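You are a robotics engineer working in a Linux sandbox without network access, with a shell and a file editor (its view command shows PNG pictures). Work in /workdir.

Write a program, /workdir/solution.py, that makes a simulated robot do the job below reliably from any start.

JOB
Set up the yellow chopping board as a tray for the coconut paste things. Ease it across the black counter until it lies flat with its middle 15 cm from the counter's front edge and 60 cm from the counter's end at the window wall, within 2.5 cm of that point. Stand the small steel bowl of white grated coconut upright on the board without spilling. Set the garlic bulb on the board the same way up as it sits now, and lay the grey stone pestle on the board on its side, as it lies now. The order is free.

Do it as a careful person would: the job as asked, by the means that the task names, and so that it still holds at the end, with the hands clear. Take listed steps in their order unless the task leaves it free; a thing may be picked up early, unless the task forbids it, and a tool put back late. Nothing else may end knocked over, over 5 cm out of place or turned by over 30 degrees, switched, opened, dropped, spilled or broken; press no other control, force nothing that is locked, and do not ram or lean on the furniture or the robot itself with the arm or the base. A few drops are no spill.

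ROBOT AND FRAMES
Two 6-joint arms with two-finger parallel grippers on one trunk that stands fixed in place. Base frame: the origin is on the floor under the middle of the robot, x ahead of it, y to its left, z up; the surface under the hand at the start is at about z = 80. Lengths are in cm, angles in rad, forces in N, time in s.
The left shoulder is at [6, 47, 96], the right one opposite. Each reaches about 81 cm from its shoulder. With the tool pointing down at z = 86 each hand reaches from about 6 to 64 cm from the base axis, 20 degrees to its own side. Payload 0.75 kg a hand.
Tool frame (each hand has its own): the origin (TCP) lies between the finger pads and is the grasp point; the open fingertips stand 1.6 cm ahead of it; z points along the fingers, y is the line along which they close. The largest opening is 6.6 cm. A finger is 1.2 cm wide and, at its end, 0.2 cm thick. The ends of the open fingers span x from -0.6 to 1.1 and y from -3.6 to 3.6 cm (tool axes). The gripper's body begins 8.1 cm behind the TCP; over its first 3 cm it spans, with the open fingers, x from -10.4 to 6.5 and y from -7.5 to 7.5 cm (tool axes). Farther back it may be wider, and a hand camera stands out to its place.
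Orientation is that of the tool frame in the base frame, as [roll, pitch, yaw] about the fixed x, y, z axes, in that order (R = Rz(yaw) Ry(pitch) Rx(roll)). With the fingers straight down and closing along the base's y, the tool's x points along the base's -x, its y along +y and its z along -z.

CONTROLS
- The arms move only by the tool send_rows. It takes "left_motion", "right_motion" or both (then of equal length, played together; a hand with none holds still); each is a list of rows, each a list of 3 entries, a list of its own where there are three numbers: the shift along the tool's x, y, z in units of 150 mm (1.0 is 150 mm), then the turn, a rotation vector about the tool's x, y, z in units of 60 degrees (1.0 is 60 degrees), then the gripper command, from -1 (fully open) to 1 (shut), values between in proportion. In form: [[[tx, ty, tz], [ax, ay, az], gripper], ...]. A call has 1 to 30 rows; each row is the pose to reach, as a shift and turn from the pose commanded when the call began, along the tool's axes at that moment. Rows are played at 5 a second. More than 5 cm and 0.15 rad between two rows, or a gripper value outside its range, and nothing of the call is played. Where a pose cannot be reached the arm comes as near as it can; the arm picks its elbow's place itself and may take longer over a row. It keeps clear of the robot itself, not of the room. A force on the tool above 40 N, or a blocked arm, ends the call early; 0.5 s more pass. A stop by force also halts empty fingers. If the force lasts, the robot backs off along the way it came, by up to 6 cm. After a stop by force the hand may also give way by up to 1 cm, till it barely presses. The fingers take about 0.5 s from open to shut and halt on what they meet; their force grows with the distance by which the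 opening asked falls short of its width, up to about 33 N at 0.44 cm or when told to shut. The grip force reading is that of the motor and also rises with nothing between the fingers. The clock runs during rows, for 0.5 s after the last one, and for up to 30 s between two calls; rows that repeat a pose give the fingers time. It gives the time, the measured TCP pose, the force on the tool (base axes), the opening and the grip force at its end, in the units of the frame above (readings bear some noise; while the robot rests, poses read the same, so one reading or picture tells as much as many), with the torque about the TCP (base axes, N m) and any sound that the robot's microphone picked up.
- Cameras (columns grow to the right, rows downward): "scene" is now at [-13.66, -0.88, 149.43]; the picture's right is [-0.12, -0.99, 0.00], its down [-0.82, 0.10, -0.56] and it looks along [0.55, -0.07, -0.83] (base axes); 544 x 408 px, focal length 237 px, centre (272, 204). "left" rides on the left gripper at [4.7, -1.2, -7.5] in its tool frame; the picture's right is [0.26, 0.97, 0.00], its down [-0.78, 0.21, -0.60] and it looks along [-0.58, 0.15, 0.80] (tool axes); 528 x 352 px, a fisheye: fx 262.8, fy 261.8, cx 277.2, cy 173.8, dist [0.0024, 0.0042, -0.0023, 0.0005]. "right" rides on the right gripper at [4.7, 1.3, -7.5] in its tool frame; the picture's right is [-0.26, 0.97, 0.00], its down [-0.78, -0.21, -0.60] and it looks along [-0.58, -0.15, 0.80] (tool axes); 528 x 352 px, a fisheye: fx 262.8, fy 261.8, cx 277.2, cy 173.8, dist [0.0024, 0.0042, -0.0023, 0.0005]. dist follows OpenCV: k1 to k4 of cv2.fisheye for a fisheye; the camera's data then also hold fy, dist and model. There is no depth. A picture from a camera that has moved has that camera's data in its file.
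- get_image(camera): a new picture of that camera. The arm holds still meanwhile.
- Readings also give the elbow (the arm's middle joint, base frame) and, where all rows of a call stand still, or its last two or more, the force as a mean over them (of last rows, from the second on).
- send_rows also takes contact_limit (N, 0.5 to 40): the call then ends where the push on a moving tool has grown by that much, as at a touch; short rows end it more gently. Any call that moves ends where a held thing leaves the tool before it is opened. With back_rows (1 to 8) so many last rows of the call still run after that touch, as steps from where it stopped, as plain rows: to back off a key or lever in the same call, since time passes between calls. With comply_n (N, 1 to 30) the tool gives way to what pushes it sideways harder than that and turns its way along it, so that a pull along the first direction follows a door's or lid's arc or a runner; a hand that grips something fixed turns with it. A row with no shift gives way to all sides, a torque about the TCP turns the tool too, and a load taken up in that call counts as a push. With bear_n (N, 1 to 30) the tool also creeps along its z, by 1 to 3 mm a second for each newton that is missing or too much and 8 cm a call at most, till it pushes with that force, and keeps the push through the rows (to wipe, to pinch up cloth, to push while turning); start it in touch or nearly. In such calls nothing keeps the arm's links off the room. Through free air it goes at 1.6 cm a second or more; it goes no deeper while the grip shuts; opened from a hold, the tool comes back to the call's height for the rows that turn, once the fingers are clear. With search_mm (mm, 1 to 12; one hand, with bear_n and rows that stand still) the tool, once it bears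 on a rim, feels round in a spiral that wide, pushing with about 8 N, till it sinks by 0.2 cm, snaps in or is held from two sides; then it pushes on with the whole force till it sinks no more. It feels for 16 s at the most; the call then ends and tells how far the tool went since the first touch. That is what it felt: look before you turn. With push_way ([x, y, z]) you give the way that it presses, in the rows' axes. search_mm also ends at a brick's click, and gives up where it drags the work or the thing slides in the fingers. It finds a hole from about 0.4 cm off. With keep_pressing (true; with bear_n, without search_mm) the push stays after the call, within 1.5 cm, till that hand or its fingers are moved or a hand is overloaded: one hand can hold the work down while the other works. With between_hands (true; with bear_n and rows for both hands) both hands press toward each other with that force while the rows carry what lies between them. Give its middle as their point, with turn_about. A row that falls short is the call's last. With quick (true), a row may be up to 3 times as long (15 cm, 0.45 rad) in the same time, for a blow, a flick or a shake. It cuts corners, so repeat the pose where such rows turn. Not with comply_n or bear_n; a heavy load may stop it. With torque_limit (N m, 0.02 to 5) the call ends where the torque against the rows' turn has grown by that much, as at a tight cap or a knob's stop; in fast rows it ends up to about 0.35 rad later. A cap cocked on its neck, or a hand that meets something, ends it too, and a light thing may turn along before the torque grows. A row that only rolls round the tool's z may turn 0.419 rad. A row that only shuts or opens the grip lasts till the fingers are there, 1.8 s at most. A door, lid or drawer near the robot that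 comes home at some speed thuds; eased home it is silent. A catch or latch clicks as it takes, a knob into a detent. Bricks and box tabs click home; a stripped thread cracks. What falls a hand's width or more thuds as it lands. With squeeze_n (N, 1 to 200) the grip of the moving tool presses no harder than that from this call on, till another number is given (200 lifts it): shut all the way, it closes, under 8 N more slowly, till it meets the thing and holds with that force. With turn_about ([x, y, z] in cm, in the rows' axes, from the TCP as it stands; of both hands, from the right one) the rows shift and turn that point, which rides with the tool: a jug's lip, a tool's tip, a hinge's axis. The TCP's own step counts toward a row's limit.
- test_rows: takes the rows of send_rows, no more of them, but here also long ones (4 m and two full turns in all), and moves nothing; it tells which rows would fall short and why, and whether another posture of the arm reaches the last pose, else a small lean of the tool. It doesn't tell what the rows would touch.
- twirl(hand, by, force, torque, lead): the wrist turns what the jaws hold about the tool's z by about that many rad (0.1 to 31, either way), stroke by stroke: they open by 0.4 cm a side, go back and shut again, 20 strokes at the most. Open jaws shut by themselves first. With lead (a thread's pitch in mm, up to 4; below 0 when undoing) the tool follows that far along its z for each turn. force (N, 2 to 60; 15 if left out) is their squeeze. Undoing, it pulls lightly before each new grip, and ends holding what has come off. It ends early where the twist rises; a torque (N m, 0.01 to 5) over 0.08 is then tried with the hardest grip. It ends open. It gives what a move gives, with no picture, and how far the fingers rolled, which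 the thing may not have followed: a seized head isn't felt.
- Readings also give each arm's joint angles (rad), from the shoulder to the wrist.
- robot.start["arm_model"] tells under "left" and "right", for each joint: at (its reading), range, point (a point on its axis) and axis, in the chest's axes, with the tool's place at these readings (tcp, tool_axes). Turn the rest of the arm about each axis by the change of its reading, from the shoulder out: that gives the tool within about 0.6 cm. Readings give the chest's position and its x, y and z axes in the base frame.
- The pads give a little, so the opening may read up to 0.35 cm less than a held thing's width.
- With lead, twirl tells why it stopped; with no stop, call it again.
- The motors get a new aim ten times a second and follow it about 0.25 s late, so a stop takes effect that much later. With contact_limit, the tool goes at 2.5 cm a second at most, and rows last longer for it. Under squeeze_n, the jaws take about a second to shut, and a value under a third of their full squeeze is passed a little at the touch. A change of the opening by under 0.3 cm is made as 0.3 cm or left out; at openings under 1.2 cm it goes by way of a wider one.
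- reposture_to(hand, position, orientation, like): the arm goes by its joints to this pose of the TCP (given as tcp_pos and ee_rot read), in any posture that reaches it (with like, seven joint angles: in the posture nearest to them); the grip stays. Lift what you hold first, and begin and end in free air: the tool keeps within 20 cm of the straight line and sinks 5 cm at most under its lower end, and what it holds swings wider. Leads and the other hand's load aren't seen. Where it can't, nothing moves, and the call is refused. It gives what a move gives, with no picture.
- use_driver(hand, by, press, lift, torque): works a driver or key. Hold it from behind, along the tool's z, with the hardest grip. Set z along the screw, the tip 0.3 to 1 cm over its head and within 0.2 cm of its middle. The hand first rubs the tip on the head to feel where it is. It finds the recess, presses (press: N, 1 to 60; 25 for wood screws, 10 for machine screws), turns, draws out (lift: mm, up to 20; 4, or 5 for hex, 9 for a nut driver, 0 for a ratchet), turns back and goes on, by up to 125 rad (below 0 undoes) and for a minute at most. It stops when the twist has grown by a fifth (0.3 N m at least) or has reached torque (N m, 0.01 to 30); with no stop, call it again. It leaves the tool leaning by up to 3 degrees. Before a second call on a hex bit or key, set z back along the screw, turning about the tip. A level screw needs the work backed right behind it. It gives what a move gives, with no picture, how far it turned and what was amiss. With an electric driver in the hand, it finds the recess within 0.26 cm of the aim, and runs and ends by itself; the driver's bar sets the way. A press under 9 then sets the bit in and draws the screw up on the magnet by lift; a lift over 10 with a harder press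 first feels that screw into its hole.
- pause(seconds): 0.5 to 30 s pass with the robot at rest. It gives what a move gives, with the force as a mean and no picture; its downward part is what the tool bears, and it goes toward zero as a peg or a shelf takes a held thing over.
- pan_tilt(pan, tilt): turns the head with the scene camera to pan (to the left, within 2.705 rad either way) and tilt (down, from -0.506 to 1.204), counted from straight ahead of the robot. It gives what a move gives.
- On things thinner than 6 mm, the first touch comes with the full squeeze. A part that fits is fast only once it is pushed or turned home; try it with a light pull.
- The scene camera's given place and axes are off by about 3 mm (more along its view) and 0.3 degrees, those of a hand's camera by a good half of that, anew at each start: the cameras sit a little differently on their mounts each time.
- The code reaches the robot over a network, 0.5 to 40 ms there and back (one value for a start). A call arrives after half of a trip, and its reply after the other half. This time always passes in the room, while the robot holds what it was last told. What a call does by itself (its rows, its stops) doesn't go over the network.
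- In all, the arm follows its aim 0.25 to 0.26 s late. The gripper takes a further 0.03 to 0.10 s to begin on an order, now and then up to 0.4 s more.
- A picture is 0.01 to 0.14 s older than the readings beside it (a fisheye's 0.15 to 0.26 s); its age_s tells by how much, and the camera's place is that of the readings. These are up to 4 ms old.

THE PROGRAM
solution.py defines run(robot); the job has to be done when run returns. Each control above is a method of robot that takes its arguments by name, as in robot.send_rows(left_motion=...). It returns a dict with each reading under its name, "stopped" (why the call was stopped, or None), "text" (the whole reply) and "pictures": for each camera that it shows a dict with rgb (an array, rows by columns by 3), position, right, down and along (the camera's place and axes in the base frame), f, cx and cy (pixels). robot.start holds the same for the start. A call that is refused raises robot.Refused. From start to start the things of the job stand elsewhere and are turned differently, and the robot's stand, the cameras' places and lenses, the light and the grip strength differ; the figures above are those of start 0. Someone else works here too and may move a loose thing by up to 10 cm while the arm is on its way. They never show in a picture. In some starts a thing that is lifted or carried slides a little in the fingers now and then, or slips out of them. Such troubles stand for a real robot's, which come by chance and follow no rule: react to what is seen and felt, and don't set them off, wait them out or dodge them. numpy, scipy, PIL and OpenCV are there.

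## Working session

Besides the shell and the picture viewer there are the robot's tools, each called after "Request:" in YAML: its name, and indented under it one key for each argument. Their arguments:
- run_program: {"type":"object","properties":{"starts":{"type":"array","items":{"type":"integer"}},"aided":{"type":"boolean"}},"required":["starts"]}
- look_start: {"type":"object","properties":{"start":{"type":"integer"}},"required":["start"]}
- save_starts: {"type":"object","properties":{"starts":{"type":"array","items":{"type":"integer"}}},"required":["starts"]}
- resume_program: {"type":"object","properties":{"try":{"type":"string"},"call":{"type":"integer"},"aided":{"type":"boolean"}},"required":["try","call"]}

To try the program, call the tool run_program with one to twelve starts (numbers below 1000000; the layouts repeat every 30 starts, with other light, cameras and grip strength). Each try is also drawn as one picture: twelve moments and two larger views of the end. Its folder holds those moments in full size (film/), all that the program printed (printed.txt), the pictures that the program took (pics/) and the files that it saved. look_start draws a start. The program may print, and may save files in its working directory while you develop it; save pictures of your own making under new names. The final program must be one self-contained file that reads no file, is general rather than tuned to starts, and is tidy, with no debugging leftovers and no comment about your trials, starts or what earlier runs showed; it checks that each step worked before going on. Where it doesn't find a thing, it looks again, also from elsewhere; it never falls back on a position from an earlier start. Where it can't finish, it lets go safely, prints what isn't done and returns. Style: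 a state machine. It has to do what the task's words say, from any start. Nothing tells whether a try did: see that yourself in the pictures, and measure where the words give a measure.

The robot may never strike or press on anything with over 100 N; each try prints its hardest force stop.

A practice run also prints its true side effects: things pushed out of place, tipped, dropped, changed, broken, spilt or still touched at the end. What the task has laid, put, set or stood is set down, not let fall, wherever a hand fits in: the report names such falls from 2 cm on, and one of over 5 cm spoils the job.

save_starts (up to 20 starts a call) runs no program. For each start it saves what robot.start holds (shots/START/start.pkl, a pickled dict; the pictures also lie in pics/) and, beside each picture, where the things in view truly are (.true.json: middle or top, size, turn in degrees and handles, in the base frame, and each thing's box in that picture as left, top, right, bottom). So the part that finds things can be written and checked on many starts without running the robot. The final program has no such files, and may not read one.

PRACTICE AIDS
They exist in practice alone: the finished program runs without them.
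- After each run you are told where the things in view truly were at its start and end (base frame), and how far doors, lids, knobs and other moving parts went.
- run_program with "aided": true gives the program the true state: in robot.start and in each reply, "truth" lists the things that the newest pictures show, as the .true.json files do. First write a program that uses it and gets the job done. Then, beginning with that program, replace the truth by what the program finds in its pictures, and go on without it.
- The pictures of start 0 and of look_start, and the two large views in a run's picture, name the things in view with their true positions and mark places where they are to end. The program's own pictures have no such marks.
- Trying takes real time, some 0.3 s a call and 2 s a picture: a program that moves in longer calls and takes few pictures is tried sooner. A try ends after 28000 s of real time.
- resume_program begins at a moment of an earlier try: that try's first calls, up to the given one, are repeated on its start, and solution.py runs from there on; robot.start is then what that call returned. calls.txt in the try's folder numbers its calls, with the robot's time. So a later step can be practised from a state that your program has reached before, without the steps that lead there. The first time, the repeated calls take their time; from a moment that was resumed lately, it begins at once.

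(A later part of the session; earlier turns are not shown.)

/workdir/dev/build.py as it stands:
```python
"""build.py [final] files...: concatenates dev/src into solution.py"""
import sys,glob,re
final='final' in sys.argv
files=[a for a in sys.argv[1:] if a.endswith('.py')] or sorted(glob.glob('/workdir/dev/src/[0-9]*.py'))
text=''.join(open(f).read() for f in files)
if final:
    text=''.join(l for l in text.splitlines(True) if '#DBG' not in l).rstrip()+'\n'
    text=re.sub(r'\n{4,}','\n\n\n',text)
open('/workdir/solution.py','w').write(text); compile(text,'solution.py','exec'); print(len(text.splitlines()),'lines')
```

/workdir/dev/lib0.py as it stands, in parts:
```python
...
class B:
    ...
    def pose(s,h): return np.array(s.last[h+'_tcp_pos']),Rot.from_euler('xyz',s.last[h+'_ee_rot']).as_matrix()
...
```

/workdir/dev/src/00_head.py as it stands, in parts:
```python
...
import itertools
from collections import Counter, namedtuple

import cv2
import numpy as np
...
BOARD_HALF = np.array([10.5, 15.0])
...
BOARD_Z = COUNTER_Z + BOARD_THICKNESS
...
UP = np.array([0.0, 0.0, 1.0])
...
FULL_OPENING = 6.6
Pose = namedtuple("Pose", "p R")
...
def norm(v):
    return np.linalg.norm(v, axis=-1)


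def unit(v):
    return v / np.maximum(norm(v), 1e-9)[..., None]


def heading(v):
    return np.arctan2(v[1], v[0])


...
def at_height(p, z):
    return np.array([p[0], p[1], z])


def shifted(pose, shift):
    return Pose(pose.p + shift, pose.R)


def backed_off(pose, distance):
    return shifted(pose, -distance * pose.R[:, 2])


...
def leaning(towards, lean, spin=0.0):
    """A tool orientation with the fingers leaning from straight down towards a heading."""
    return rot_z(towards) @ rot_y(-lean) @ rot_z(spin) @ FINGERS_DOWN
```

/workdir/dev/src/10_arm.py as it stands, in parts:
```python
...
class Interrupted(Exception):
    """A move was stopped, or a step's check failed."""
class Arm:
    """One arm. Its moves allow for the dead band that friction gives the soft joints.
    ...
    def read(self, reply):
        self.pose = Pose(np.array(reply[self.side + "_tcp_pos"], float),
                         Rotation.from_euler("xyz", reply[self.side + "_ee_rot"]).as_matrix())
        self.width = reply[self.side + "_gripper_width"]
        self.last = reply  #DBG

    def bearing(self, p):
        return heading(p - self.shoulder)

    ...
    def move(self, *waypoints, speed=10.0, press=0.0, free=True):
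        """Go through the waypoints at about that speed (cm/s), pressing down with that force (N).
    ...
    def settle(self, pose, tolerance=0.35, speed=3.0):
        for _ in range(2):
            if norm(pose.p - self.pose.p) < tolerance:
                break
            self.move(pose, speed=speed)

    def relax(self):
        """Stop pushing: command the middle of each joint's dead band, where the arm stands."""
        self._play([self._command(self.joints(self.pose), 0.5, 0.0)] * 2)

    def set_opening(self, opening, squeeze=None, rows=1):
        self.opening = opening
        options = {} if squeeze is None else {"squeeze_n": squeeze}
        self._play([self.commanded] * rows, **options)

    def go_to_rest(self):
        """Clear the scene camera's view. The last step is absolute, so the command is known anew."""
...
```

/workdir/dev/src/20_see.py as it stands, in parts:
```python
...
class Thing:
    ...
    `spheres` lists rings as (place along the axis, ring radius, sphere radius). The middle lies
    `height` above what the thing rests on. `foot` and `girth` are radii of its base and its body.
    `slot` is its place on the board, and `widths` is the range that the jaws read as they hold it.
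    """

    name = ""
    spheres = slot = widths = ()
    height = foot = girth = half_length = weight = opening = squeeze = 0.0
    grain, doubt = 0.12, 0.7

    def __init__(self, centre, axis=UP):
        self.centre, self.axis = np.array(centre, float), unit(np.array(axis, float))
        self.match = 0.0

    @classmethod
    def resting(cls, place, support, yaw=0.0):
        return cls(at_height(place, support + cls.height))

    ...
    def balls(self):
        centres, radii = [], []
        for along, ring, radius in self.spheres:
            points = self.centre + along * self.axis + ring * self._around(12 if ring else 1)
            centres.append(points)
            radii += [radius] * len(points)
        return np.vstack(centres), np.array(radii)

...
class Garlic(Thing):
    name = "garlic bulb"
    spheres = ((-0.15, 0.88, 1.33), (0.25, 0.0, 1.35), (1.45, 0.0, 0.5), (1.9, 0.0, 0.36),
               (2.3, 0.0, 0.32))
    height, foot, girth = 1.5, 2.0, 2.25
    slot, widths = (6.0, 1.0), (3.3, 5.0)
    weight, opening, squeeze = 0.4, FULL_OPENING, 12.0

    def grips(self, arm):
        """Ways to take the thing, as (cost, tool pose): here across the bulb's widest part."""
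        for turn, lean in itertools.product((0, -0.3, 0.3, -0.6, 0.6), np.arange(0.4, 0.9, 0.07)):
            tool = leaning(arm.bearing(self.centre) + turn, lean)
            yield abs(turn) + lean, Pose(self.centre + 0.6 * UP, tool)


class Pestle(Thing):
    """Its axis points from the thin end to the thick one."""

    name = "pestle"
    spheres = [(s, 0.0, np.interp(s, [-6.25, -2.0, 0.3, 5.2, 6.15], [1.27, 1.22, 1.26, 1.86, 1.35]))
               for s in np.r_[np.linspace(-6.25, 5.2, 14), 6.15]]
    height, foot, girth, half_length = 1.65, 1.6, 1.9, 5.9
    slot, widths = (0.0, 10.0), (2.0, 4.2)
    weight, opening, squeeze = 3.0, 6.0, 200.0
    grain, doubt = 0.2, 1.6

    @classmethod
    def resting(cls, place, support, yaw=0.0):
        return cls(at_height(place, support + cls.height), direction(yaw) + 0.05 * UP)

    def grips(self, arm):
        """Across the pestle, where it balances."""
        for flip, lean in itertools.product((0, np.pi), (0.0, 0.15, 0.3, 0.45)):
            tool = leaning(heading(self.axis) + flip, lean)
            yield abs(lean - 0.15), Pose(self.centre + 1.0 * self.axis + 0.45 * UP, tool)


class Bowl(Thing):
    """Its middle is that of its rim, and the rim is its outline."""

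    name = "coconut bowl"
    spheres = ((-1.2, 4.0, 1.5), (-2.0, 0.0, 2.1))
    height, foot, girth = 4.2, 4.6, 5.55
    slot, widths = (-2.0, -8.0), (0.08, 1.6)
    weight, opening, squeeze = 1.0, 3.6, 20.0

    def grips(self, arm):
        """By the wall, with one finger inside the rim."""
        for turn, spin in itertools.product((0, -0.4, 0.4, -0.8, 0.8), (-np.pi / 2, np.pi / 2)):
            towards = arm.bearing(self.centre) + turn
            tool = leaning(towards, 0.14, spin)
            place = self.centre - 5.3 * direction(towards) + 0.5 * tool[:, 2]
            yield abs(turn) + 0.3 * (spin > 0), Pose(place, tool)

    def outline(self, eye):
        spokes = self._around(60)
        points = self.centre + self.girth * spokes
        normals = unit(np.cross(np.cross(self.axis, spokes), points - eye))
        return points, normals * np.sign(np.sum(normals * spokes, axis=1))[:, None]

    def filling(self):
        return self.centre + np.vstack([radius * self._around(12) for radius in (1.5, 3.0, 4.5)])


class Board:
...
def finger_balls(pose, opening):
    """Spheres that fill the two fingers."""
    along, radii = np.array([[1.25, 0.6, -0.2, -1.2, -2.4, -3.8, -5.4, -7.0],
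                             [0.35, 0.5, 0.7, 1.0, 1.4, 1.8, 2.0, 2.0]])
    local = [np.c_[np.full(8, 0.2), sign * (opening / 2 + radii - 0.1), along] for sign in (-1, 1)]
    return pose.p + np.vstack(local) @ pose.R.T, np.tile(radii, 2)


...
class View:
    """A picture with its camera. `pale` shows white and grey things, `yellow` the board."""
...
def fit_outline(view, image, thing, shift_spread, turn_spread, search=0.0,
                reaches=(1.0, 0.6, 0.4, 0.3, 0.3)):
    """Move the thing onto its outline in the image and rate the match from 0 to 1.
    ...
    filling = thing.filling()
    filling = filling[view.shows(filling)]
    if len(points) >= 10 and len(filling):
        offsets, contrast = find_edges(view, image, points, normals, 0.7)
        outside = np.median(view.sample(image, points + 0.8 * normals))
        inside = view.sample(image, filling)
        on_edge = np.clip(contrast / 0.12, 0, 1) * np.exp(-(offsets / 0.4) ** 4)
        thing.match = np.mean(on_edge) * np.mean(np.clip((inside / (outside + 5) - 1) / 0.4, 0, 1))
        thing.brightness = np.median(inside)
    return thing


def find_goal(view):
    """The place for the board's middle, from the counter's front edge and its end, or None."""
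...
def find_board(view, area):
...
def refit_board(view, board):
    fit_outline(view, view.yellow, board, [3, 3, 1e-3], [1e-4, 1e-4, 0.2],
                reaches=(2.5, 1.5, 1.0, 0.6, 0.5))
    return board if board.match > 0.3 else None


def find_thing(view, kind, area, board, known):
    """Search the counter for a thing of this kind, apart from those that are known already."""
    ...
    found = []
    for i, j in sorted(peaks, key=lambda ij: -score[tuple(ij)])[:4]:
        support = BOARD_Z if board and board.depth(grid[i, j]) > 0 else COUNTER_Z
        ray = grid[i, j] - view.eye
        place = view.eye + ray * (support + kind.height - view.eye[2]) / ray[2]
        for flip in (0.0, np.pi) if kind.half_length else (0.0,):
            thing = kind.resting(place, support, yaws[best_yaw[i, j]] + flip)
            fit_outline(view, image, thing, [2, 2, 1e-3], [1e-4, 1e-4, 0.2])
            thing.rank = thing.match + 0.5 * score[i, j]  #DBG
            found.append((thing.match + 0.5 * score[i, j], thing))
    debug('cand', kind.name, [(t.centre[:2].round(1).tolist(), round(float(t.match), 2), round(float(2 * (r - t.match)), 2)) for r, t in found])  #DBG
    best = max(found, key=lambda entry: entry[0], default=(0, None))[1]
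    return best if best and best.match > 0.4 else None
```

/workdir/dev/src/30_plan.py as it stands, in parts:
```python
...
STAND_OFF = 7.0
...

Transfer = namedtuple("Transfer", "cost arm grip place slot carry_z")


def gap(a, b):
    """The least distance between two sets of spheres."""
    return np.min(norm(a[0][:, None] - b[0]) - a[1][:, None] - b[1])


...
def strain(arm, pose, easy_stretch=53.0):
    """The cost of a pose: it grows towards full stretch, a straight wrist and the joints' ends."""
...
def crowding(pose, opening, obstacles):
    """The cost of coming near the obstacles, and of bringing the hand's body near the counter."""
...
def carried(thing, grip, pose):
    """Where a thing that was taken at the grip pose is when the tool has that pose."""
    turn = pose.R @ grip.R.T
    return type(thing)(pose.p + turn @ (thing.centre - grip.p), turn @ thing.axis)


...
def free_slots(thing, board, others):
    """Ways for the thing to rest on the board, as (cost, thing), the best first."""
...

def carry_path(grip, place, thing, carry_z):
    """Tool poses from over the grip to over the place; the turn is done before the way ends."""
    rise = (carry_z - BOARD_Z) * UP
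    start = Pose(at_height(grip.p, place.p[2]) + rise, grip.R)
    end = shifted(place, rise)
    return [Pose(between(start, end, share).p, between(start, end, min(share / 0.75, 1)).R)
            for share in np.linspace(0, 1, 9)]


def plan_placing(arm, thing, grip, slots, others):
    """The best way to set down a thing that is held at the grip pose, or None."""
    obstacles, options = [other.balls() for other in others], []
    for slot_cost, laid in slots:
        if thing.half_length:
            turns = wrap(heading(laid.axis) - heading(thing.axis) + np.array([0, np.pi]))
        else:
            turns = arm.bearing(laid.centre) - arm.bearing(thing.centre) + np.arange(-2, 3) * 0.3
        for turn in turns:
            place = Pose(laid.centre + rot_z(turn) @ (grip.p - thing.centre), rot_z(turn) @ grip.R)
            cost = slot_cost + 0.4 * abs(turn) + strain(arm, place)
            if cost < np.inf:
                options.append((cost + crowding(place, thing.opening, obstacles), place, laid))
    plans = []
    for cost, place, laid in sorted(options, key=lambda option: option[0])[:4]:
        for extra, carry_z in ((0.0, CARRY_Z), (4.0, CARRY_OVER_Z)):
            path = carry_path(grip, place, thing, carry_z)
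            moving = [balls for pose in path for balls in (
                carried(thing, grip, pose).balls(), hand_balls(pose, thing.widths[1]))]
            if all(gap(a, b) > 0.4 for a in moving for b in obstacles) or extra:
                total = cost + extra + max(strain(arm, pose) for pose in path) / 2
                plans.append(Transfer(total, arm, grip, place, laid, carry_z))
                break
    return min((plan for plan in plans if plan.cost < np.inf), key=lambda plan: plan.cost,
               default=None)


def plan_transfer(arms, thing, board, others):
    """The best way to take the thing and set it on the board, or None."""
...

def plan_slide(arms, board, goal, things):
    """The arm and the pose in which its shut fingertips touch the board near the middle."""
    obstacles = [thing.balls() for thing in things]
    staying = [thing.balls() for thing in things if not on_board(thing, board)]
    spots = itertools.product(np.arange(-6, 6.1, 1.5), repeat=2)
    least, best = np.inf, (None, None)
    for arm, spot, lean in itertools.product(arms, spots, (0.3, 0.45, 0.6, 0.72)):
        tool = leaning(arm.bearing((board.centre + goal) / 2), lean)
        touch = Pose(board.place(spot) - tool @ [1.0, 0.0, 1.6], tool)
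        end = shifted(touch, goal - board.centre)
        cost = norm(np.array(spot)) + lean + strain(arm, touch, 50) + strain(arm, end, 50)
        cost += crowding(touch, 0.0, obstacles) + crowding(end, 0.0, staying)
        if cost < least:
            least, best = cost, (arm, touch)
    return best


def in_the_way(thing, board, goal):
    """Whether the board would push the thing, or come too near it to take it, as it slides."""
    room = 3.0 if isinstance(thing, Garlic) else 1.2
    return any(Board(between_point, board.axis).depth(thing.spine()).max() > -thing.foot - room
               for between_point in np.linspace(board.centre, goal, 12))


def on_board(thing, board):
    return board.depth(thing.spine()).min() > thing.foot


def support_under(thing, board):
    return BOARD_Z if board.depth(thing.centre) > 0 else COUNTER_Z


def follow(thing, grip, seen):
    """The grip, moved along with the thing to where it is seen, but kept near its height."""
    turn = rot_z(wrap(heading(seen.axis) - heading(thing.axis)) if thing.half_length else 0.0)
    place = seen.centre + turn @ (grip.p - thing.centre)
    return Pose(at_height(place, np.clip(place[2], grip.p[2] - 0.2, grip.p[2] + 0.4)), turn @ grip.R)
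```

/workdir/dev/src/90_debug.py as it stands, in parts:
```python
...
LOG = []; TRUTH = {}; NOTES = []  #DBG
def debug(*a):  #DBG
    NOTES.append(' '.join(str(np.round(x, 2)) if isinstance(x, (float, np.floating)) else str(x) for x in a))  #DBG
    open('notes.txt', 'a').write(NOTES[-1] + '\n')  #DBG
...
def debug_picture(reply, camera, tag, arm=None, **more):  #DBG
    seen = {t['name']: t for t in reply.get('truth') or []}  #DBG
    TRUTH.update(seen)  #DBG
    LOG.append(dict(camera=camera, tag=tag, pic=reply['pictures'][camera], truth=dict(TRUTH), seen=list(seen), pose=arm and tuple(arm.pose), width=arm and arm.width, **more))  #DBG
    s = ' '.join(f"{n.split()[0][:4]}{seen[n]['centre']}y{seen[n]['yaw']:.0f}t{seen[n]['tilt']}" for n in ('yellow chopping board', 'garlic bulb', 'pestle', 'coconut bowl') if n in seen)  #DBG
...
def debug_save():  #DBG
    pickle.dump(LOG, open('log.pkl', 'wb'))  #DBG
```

```bash
cd /workdir/dev; python - <<'E'
s=open('src/20_see.py').read()
s=s.replace("slot, widths = (6.0, 1.0), (3.3, 5.0)","slot, widths = (6.0, 0.5), (3.3, 5.0)")
s=s.replace("slot, widths = (0.0, 10.0), (2.0, 4.2)","slot, widths = (0.0, 9.0), (2.0, 4.2)")
s=s.replace("slot, widths = (-2.0, -8.0), (0.08, 1.6)","slot, widths = (-2.5, -8.0), (0.08, 1.6)")
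s=s.replace("    grain, doubt = 0.12, 0.7\n","    grain, doubt, sure = 0.12, 0.7, 1.35\n")
s=s.replace("    weight, opening, squeeze = 0.4, FULL_OPENING, 12.0\n","    weight, opening, squeeze = 0.4, FULL_OPENING, 12.0\n    sure = 1.6\n")
s=s.replace("        self.centre, self.axis = np.array(centre, float), unit(np.array(axis, float))\n        self.match = 0.0","        self.centre, self.axis = np.array(centre, float), unit(np.array(axis, float))\n        self.match = self.score = 0.0")
s=s.replace("        thing.brightness = np.median(inside)\n","")
old=s[s.index("            thing.rank = thing.match"):]
s=s.replace(old,'''            thing.score = thing.match + score[i, j]
            found.append(thing)
    debug('cand', kind.name, [(t.centre[:2].round(1).tolist(), round(float(t.match), 2), round(float(t.score - t.match), 2)) for t in found])  #DBG
    return max((thing for thing in found if thing.match > 0.4 and thing.score > kind.sure - 0.35),
               key=lambda thing: thing.score, default=None)
''')
open('src/20_see.py','w').write(s)
E
cat > src/40_job.py <<'E'


# ---------------------------------------------------------------- the job

KINDS = (Garlic, Bowl, Pestle)
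HEAD_POSES = ((-0.1, 0.85), (-0.45, 0.8), (0.35, 0.95))
TRAVEL_Z = 94.0
BOARD_AIM = 1.0
BOARD_PRESS = 10.5
BOARD_LAG = 0.9
MAX_TRIES = 7
MAX_MISHAPS = 25


class Job:
    """The state machine. Each state does one step, checks it and returns the next state.

    survey -> choose -> touch_board -> slide_board -> survey
                     -> approach -> take -> carry -> set_down -> survey
                     -> finish
    A step that fails leads to recover, and from there back to carry or survey.
    """

    def __init__(self, robot):
        self.robot = robot
        self.arms = [Arm(robot, "left"), Arm(robot, "right")]
        self.head = None
        self.goal = self.board = None
        self.things = {}
        self.tries = Counter()
        self.mishaps = 0
        self.arm = self.thing = None     # the arm at work and the thing that it is after
        self.grip = None                 # the tool pose that goes with the thing's place
        self.plan = None

    def run(self):
        state = self.survey
        while state:
            debug('STATE', state.__name__)  #DBG
            try:
                state = state()
            except (Interrupted, self.robot.Refused) as mishap:
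                print(f"{state.__name__}: {mishap}")
                debug('TROUBLE', state.__name__, mishap)  #DBG
                self.mishaps += 1
                state = self.recover if self.mishaps < MAX_MISHAPS + 3 else self.finish

    # -- states

    def survey(self):
        """Find the goal, the board and the three things, with the arms out of the way."""
        for arm in self.arms:
            if arm.pose.p[2] < TRAVEL_Z:
                arm.move(Pose(at_height(arm.pose.p, TRAVEL_Z), arm.pose.R), speed=8.0, free=False)
            arm.go_to_rest()
        self.board, self.things, self.arm, self.thing = None, {}, None, None
        for view in self.views():
            if self.goal is None:
                self.goal = find_goal(view)
                debug('goal', self.goal)  #DBG
            if self.goal is None:
                continue
            self.board = self.board or find_board(view, self.area(-20))
            for kind in (Bowl, Pestle, Garlic):
                others = [thing for other, thing in self.things.items() if other is not kind]
                thing = find_thing(view, kind, self.area(-15.5), self.board, others)
                if thing and (kind not in self.things or thing.score > self.things[kind].score):
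                    self.things[kind] = thing
            debug('survey', self.board and (self.board.centre[:2], round(np.degrees(self.board.yaw), 1)), [(t.name[:4], t.centre[:2], round(float(t.score), 2)) for t in self.things.values()])  #DBG
            if self.board and sum(t.score > t.sure for t in self.things.values()) == len(KINDS):
                break
        return self.choose if self.board and self.mishaps < MAX_MISHAPS else self.finish

    def choose(self):
        """Pick the next step. What lies in the board's way goes onto it before it slides."""
        steps = waiting = [self.things[kind] for kind in KINDS
                           if kind in self.things and not on_board(self.things[kind], self.board)]
        if norm(self.goal - self.board.centre) > BOARD_AIM:
            blocking = [thing for thing in waiting if in_the_way(thing, self.board, self.goal)]
            steps = blocking + [self.board] + [thing for thing in waiting if thing not in blocking]
        for step in steps:
            if self.tries[type(step)] >= MAX_TRIES:
                continue
            self.thing = None if step is self.board else step
            if self.thing:
                self.plan = plan_transfer(self.arms, step, self.board, self.others())
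                debug('plan', step.name, self.plan and (self.plan.arm.side, self.plan.cost, self.plan.slot.centre - self.board.centre, self.plan.carry_z))  #DBG
            else:
                self.plan = plan_slide(self.arms, self.board, self.goal, self.others())
            if self.plan:
                self.arm, self.grip = self.plan.arm, self.plan.grip
                self.tries[type(step)] += 1
                return self.approach if self.thing else self.touch_board
        return self.finish

    def touch_board(self):
        """Put the shut fingertips on the board."""
        arm, touch = self.arm, self.grip
        arm.opening = 0.0
        arm.move(Pose(at_height(touch.p, TRAVEL_Z), touch.R), shifted(touch, 5.5 * UP), speed=12.0)
        if self.scene_changed():
            raise Interrupted("something has been moved")
        arm.move(shifted(touch, 1.2 * UP), speed=5.0)
        self.lower(touch)
        return self.slide_board

    def slide_board(self):
        """Press on the board and draw it along until the head sees it at the goal."""
        arm = self.arm
        arm.move(arm.pose, press=BOARD_PRESS, free=False)
        target = shifted(arm.pose, BOARD_LAG * unit(self.goal - self.board.centre))
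        for _ in range(4):
            start, shift = arm.pose, self.goal - self.board.centre
            if norm(shift) < 0.6:
                break
            target = shifted(target, shift)
            arm.move(target, speed=3.0, press=BOARD_PRESS, free=False)
            expected = Board(self.board.centre + arm.pose.p - start.p, self.board.axis)
            board = refit_board(self.look(), expected)
            debug('board', board and (board.centre, np.degrees(board.yaw), board.match))  #DBG
            if board is None or board.depth(arm.pose.p) < 3.0:
                raise Interrupted("the board does not follow the fingers")
            self.board = board
        arm.relax()
        arm.move(shifted(arm.pose, 3.0 * UP), speed=3.0, free=False)
        return self.survey

    def approach(self):
        """Bring the open hand to the thing, and aim anew with the hand's camera as it nears."""
        arm, hover = self.arm, backed_off(self.grip, STAND_OFF)
        arm.opening = self.thing.opening
        arm.move(Pose(at_height(hover.p, TRAVEL_Z), hover.R), hover, speed=12.0)
        planned = expected = self.thing
        for distance, search in ((3.8, 3.0), (0.0, 1.5), (0.0, 1.2)):
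            seen = self.inspect(expected, search)
            if seen is None:
                raise Interrupted(f"the {self.thing.name} is not where it was")
            self.thing, expected = seen, seen if expected is planned else expected
            arm.settle(backed_off(follow(planned, self.plan.grip, seen), distance))
        return self.take

    def take(self):
        """Shut the hand on the thing and lift it."""
        arm, thing = self.arm, self.thing
        arm.set_opening(0.0, thing.squeeze, rows=3)
        debug('gripped', arm.width)  #DBG
        if not self.holding():
            raise Interrupted(f"the {thing.name} is not between the fingers")
        seen = self.inspect(thing, 1.5) or thing
        self.thing = thing.resting(seen.centre, support_under(thing, self.board), heading(seen.axis))
        self.grip, arm.load = arm.pose, thing.weight
        lifted = shifted(arm.pose, (self.plan.carry_z - self.thing.support) * UP)
        arm.move(lifted, speed=2.5, free=False)
        return self.carry

    def carry(self):
        """Carry the thing low, to just over its place on the board."""
        self.check_hold()
        self.scene_changed()
        slots = free_slots(self.thing, self.board, self.others())
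        plan = plan_placing(self.arm, self.thing, self.grip, slots, self.others())
        if plan is None:
            raise Interrupted(f"there is no place for the {self.thing.name}")
        self.plan = plan
        inject(self, plan)  #DBG
        self.arm.move(*carry_path(plan.grip, plan.place, plan.carry_z), speed=4.0)
        self.check_hold()
        if self.scene_changed():
            raise Interrupted("something has been moved")
        return self.set_down

    def set_down(self):
        """Lower the thing until the board bears it, let go and draw the hand back."""
        arm = self.arm
        drop = at_height(self.plan.slot.centre - self.thing.centre, BOARD_Z - self.thing.support)
        place = shifted(self.grip, drop)
        if norm(arm.pose.p - place.p - UP) > 0.6:
            arm.move(shifted(place, UP), speed=3.0)
        self.lower(place)
        self.inspect(self.plan.slot, 1.5)  #DBG
        self.release()
        self.inspect(self.plan.slot, 2.0)  #DBG
        return self.survey

    def recover(self):
        """Carry on with what is still held, or else put it down, let go and draw the hand back."""
        if self.holding():
            if self.mishaps % 4 and self.mishaps < MAX_MISHAPS:
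                return self.carry
            thing = carried(self.thing, self.grip, self.arm.pose)
            with suppress(Interrupted):
                self.lower(shifted(self.arm.pose, (BOARD_Z - thing.support) * UP))
        if self.arm and self.arm.pose.p[2] < TRAVEL_Z:
            self.release()
        return self.survey

    def finish(self):
        """Tell what is not done."""
        undone = [f"the {kind.name} is not on the board" for kind in KINDS
                  if not (self.board and kind in self.things
                          and on_board(self.things[kind], self.board))]
        if self.board is None or norm(self.goal - self.board.centre) > 2.0:
            undone.insert(0, "the board is not at its place")
        print("Not done: " + "; ".join(undone) if undone else "The tray is set.")
        return None

    # -- parts of steps

    def others(self):
        return [thing for kind, thing in self.things.items() if kind is not type(self.thing)]

    def holding(self):
        if not (self.arm and self.thing) or self.arm.opening > 0:
            return False
        return self.thing.widths[0] < self.arm.width < self.thing.widths[1]

    def check_hold(self):
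        """Make sure that the thing has come along with the hand, and see how it sits now."""
        if not self.holding():
            raise Interrupted(f"the {self.thing.name} has slipped out")
        expected = carried(self.thing, self.grip, self.arm.pose)
        seen = self.inspect(expected, 1.8) or expected
        self.thing = seen if norm(seen.centre - expected.centre) > seen.doubt else expected
        self.grip = self.arm.pose

    def lower(self, pose):
        """Go down to about this pose, until the hand stays behind its aim."""
        for depth in np.arange(0.55, 3.0, 0.45):
            self.arm.move(shifted(pose, -depth * UP), speed=2.0, free=False)
            debug('lower', depth, 'lag', self.arm.pose.p[2] - pose.p[2] + depth)  #DBG
            if self.arm.pose.p[2] > pose.p[2] - depth + 0.3:
                return
        raise Interrupted("nothing bears the hand")

    def release(self):
        arm = self.arm
        arm.load = 0.0
        arm.relax()
        if self.thing:
            arm.set_opening(self.thing.opening, rows=2)
        arm.move(backed_off(arm.pose, 6.0), speed=5.0, free=False)

    # -- looking

    def area(self, nearest):
        """The part of the counter that is searched, from that far behind the goal on."""
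        return self.goal[0] + np.arange(nearest, 32, 0.3), self.goal[1] + np.arange(-57, 66, 0.3)

    def look(self, head=HEAD_POSES[0]):
        if head != self.head:
            self.robot.pan_tilt(pan=head[0], tilt=head[1])
            self.head = head
        reply = self.robot.get_image(camera="scene")
        debug_picture(reply, 'scene', 'scene', self.arm)  #DBG
        return View(reply["pictures"]["scene"])

    def look_from(self, arm):
        reply = self.robot.get_image(camera=arm.side)
        debug_picture(reply, arm.side, self.thing.name if self.thing else '', arm)  #DBG
        return View(reply["pictures"][arm.side], finger_balls(arm.pose, arm.width))

    def views(self):
        """Ever new views of the counter: from the head, and then from each hand."""
        for head in HEAD_POSES:
            yield self.look(head)
        for arm in self.arms:
            inward = -np.sign(arm.shoulder[1])
            arm.move(Pose(arm.shoulder + [28.0, 22.0 * inward, 9.0], leaning(0.3 * inward, 0.0)))
            view = self.look_from(arm)
            arm.go_to_rest()
            yield view

    def inspect(self, expected, search):
        """The thing as the hand's camera shows it near where it is expected, or None."""
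        view = self.look_from(self.arm)
        LOG[-1]['expected'] = (expected.centre.copy(), expected.axis.copy())  #DBG
        seen = type(expected)(expected.centre, expected.axis)
        fit_outline(view, view.pale, seen, [2.0, 2.0, 0.6], [0.1, 0.1, 0.2], search)
        debug('inspect', seen.name, seen.centre, 'd', seen.centre - expected.centre, 'ax', seen.axis, 'm', seen.match, 'local', (seen.centre - self.arm.pose.p) @ self.arm.pose.R)  #DBG
        return seen if seen.match > 0.5 else None

    def scene_changed(self):
        """Look past the arm; note and tell whether the board or another thing has been moved."""
        view, changed = self.look(), False
        board = refit_board(view, Board(self.board.centre, self.board.axis))
        if board is None or board.match < 0.5:
            board = max(board, find_board(view, self.area(-20)), key=lambda b: b.match if b else 0)
        debug('board', board and (board.centre, np.degrees(board.yaw), board.match))  #DBG
        if board and norm(board.place(BOARD_HALF) - self.board.place(BOARD_HALF)) > 1.3:
            self.board, changed = board, True
        for old in self.others():
            known = [thing for thing in (self.thing, *self.others()) if thing and thing is not old]
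            new = find_thing(view, type(old), self.area(-15.5), self.board, known)
            if new and new.score > new.sure and norm(new.centre - old.centre) > 2.5:
                self.things[type(old)], changed = new, True
                debug('BOARD thing moved', new.name, new.centre, old.centre, new.score)  #DBG
        return changed


def run(robot):
    try:  #DBG
        Job(robot).run()  #DBG
    finally:  #DBG
        debug_save()  #DBG
    return  #DBG
    Job(robot).run()
E
python - <<'E'
s=open('src/00_head.py').read()
s=s.replace("from collections import Counter, namedtuple\n","from collections import Counter, namedtuple\nfrom contextlib import suppress\n"); open('src/00_head.py','w').write(s)
s=open('src/30_plan.py').read()
s=s.replace("def carry_path(grip, place, thing, carry_z):","def carry_path(grip, place, carry_z):").replace("carry_path(grip, place, thing, carry_z)","carry_path(grip, place, carry_z)")
s=s.replace('Transfer = namedtuple("Transfer", "cost arm grip place slot carry_z")','Plan = namedtuple("Plan", "cost arm grip place slot carry_z", defaults=(None, None, None))').replace("Transfer(","Plan(")
old=s[s.index("def plan_slide("):s.index("def in_the_way(")]
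s=s.replace(old,'''def plan_slide(arms, board, goal, things):
    """The best way to touch the board near its middle with shut fingertips, or None."""
    obstacles = [thing.balls() for thing in things]
    staying = [thing.balls() for thing in things if not on_board(thing, board)]
    spots, plans = itertools.product(np.arange(-6, 6.1, 1.5), repeat=2), []
    for arm, spot, lean in itertools.product(arms, spots, (0.3, 0.45, 0.6, 0.72)):
        tool = leaning(arm.bearing((board.centre + goal) / 2), lean)
        touch = Pose(board.place(spot) - tool @ [1.0, 0.0, 1.6], tool)
        end = shifted(touch, goal - board.centre)
        cost = norm(np.array(spot)) + lean + strain(arm, touch, 50) + strain(arm, end, 50)
        cost += crowding(touch, 0.0, obstacles) + crowding(end, 0.0, staying)
        plans.append(Plan(cost, arm, touch))
    return cheapest(plans)


''')
s=s.replace('''    return min((plan for plan in plans if plan.cost < np.inf), key=lambda plan: plan.cost,
               default=None)
''','''    return cheapest(plans)
''')
s=s.replace('''def gap(a, b):''','''def cheapest(plans):
    return min((plan for plan in plans if plan.cost < np.inf), key=lambda p: p.cost, default=None)


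def gap(a, b):''')
open('src/30_plan.py','w').write(s)
s=open('src/90_debug.py').read()
s+='''def inject(job, plan): pass  #DBG
'''
open('src/90_debug.py','w').write(s)
E
python build.py
```

```text
1139 lines
```

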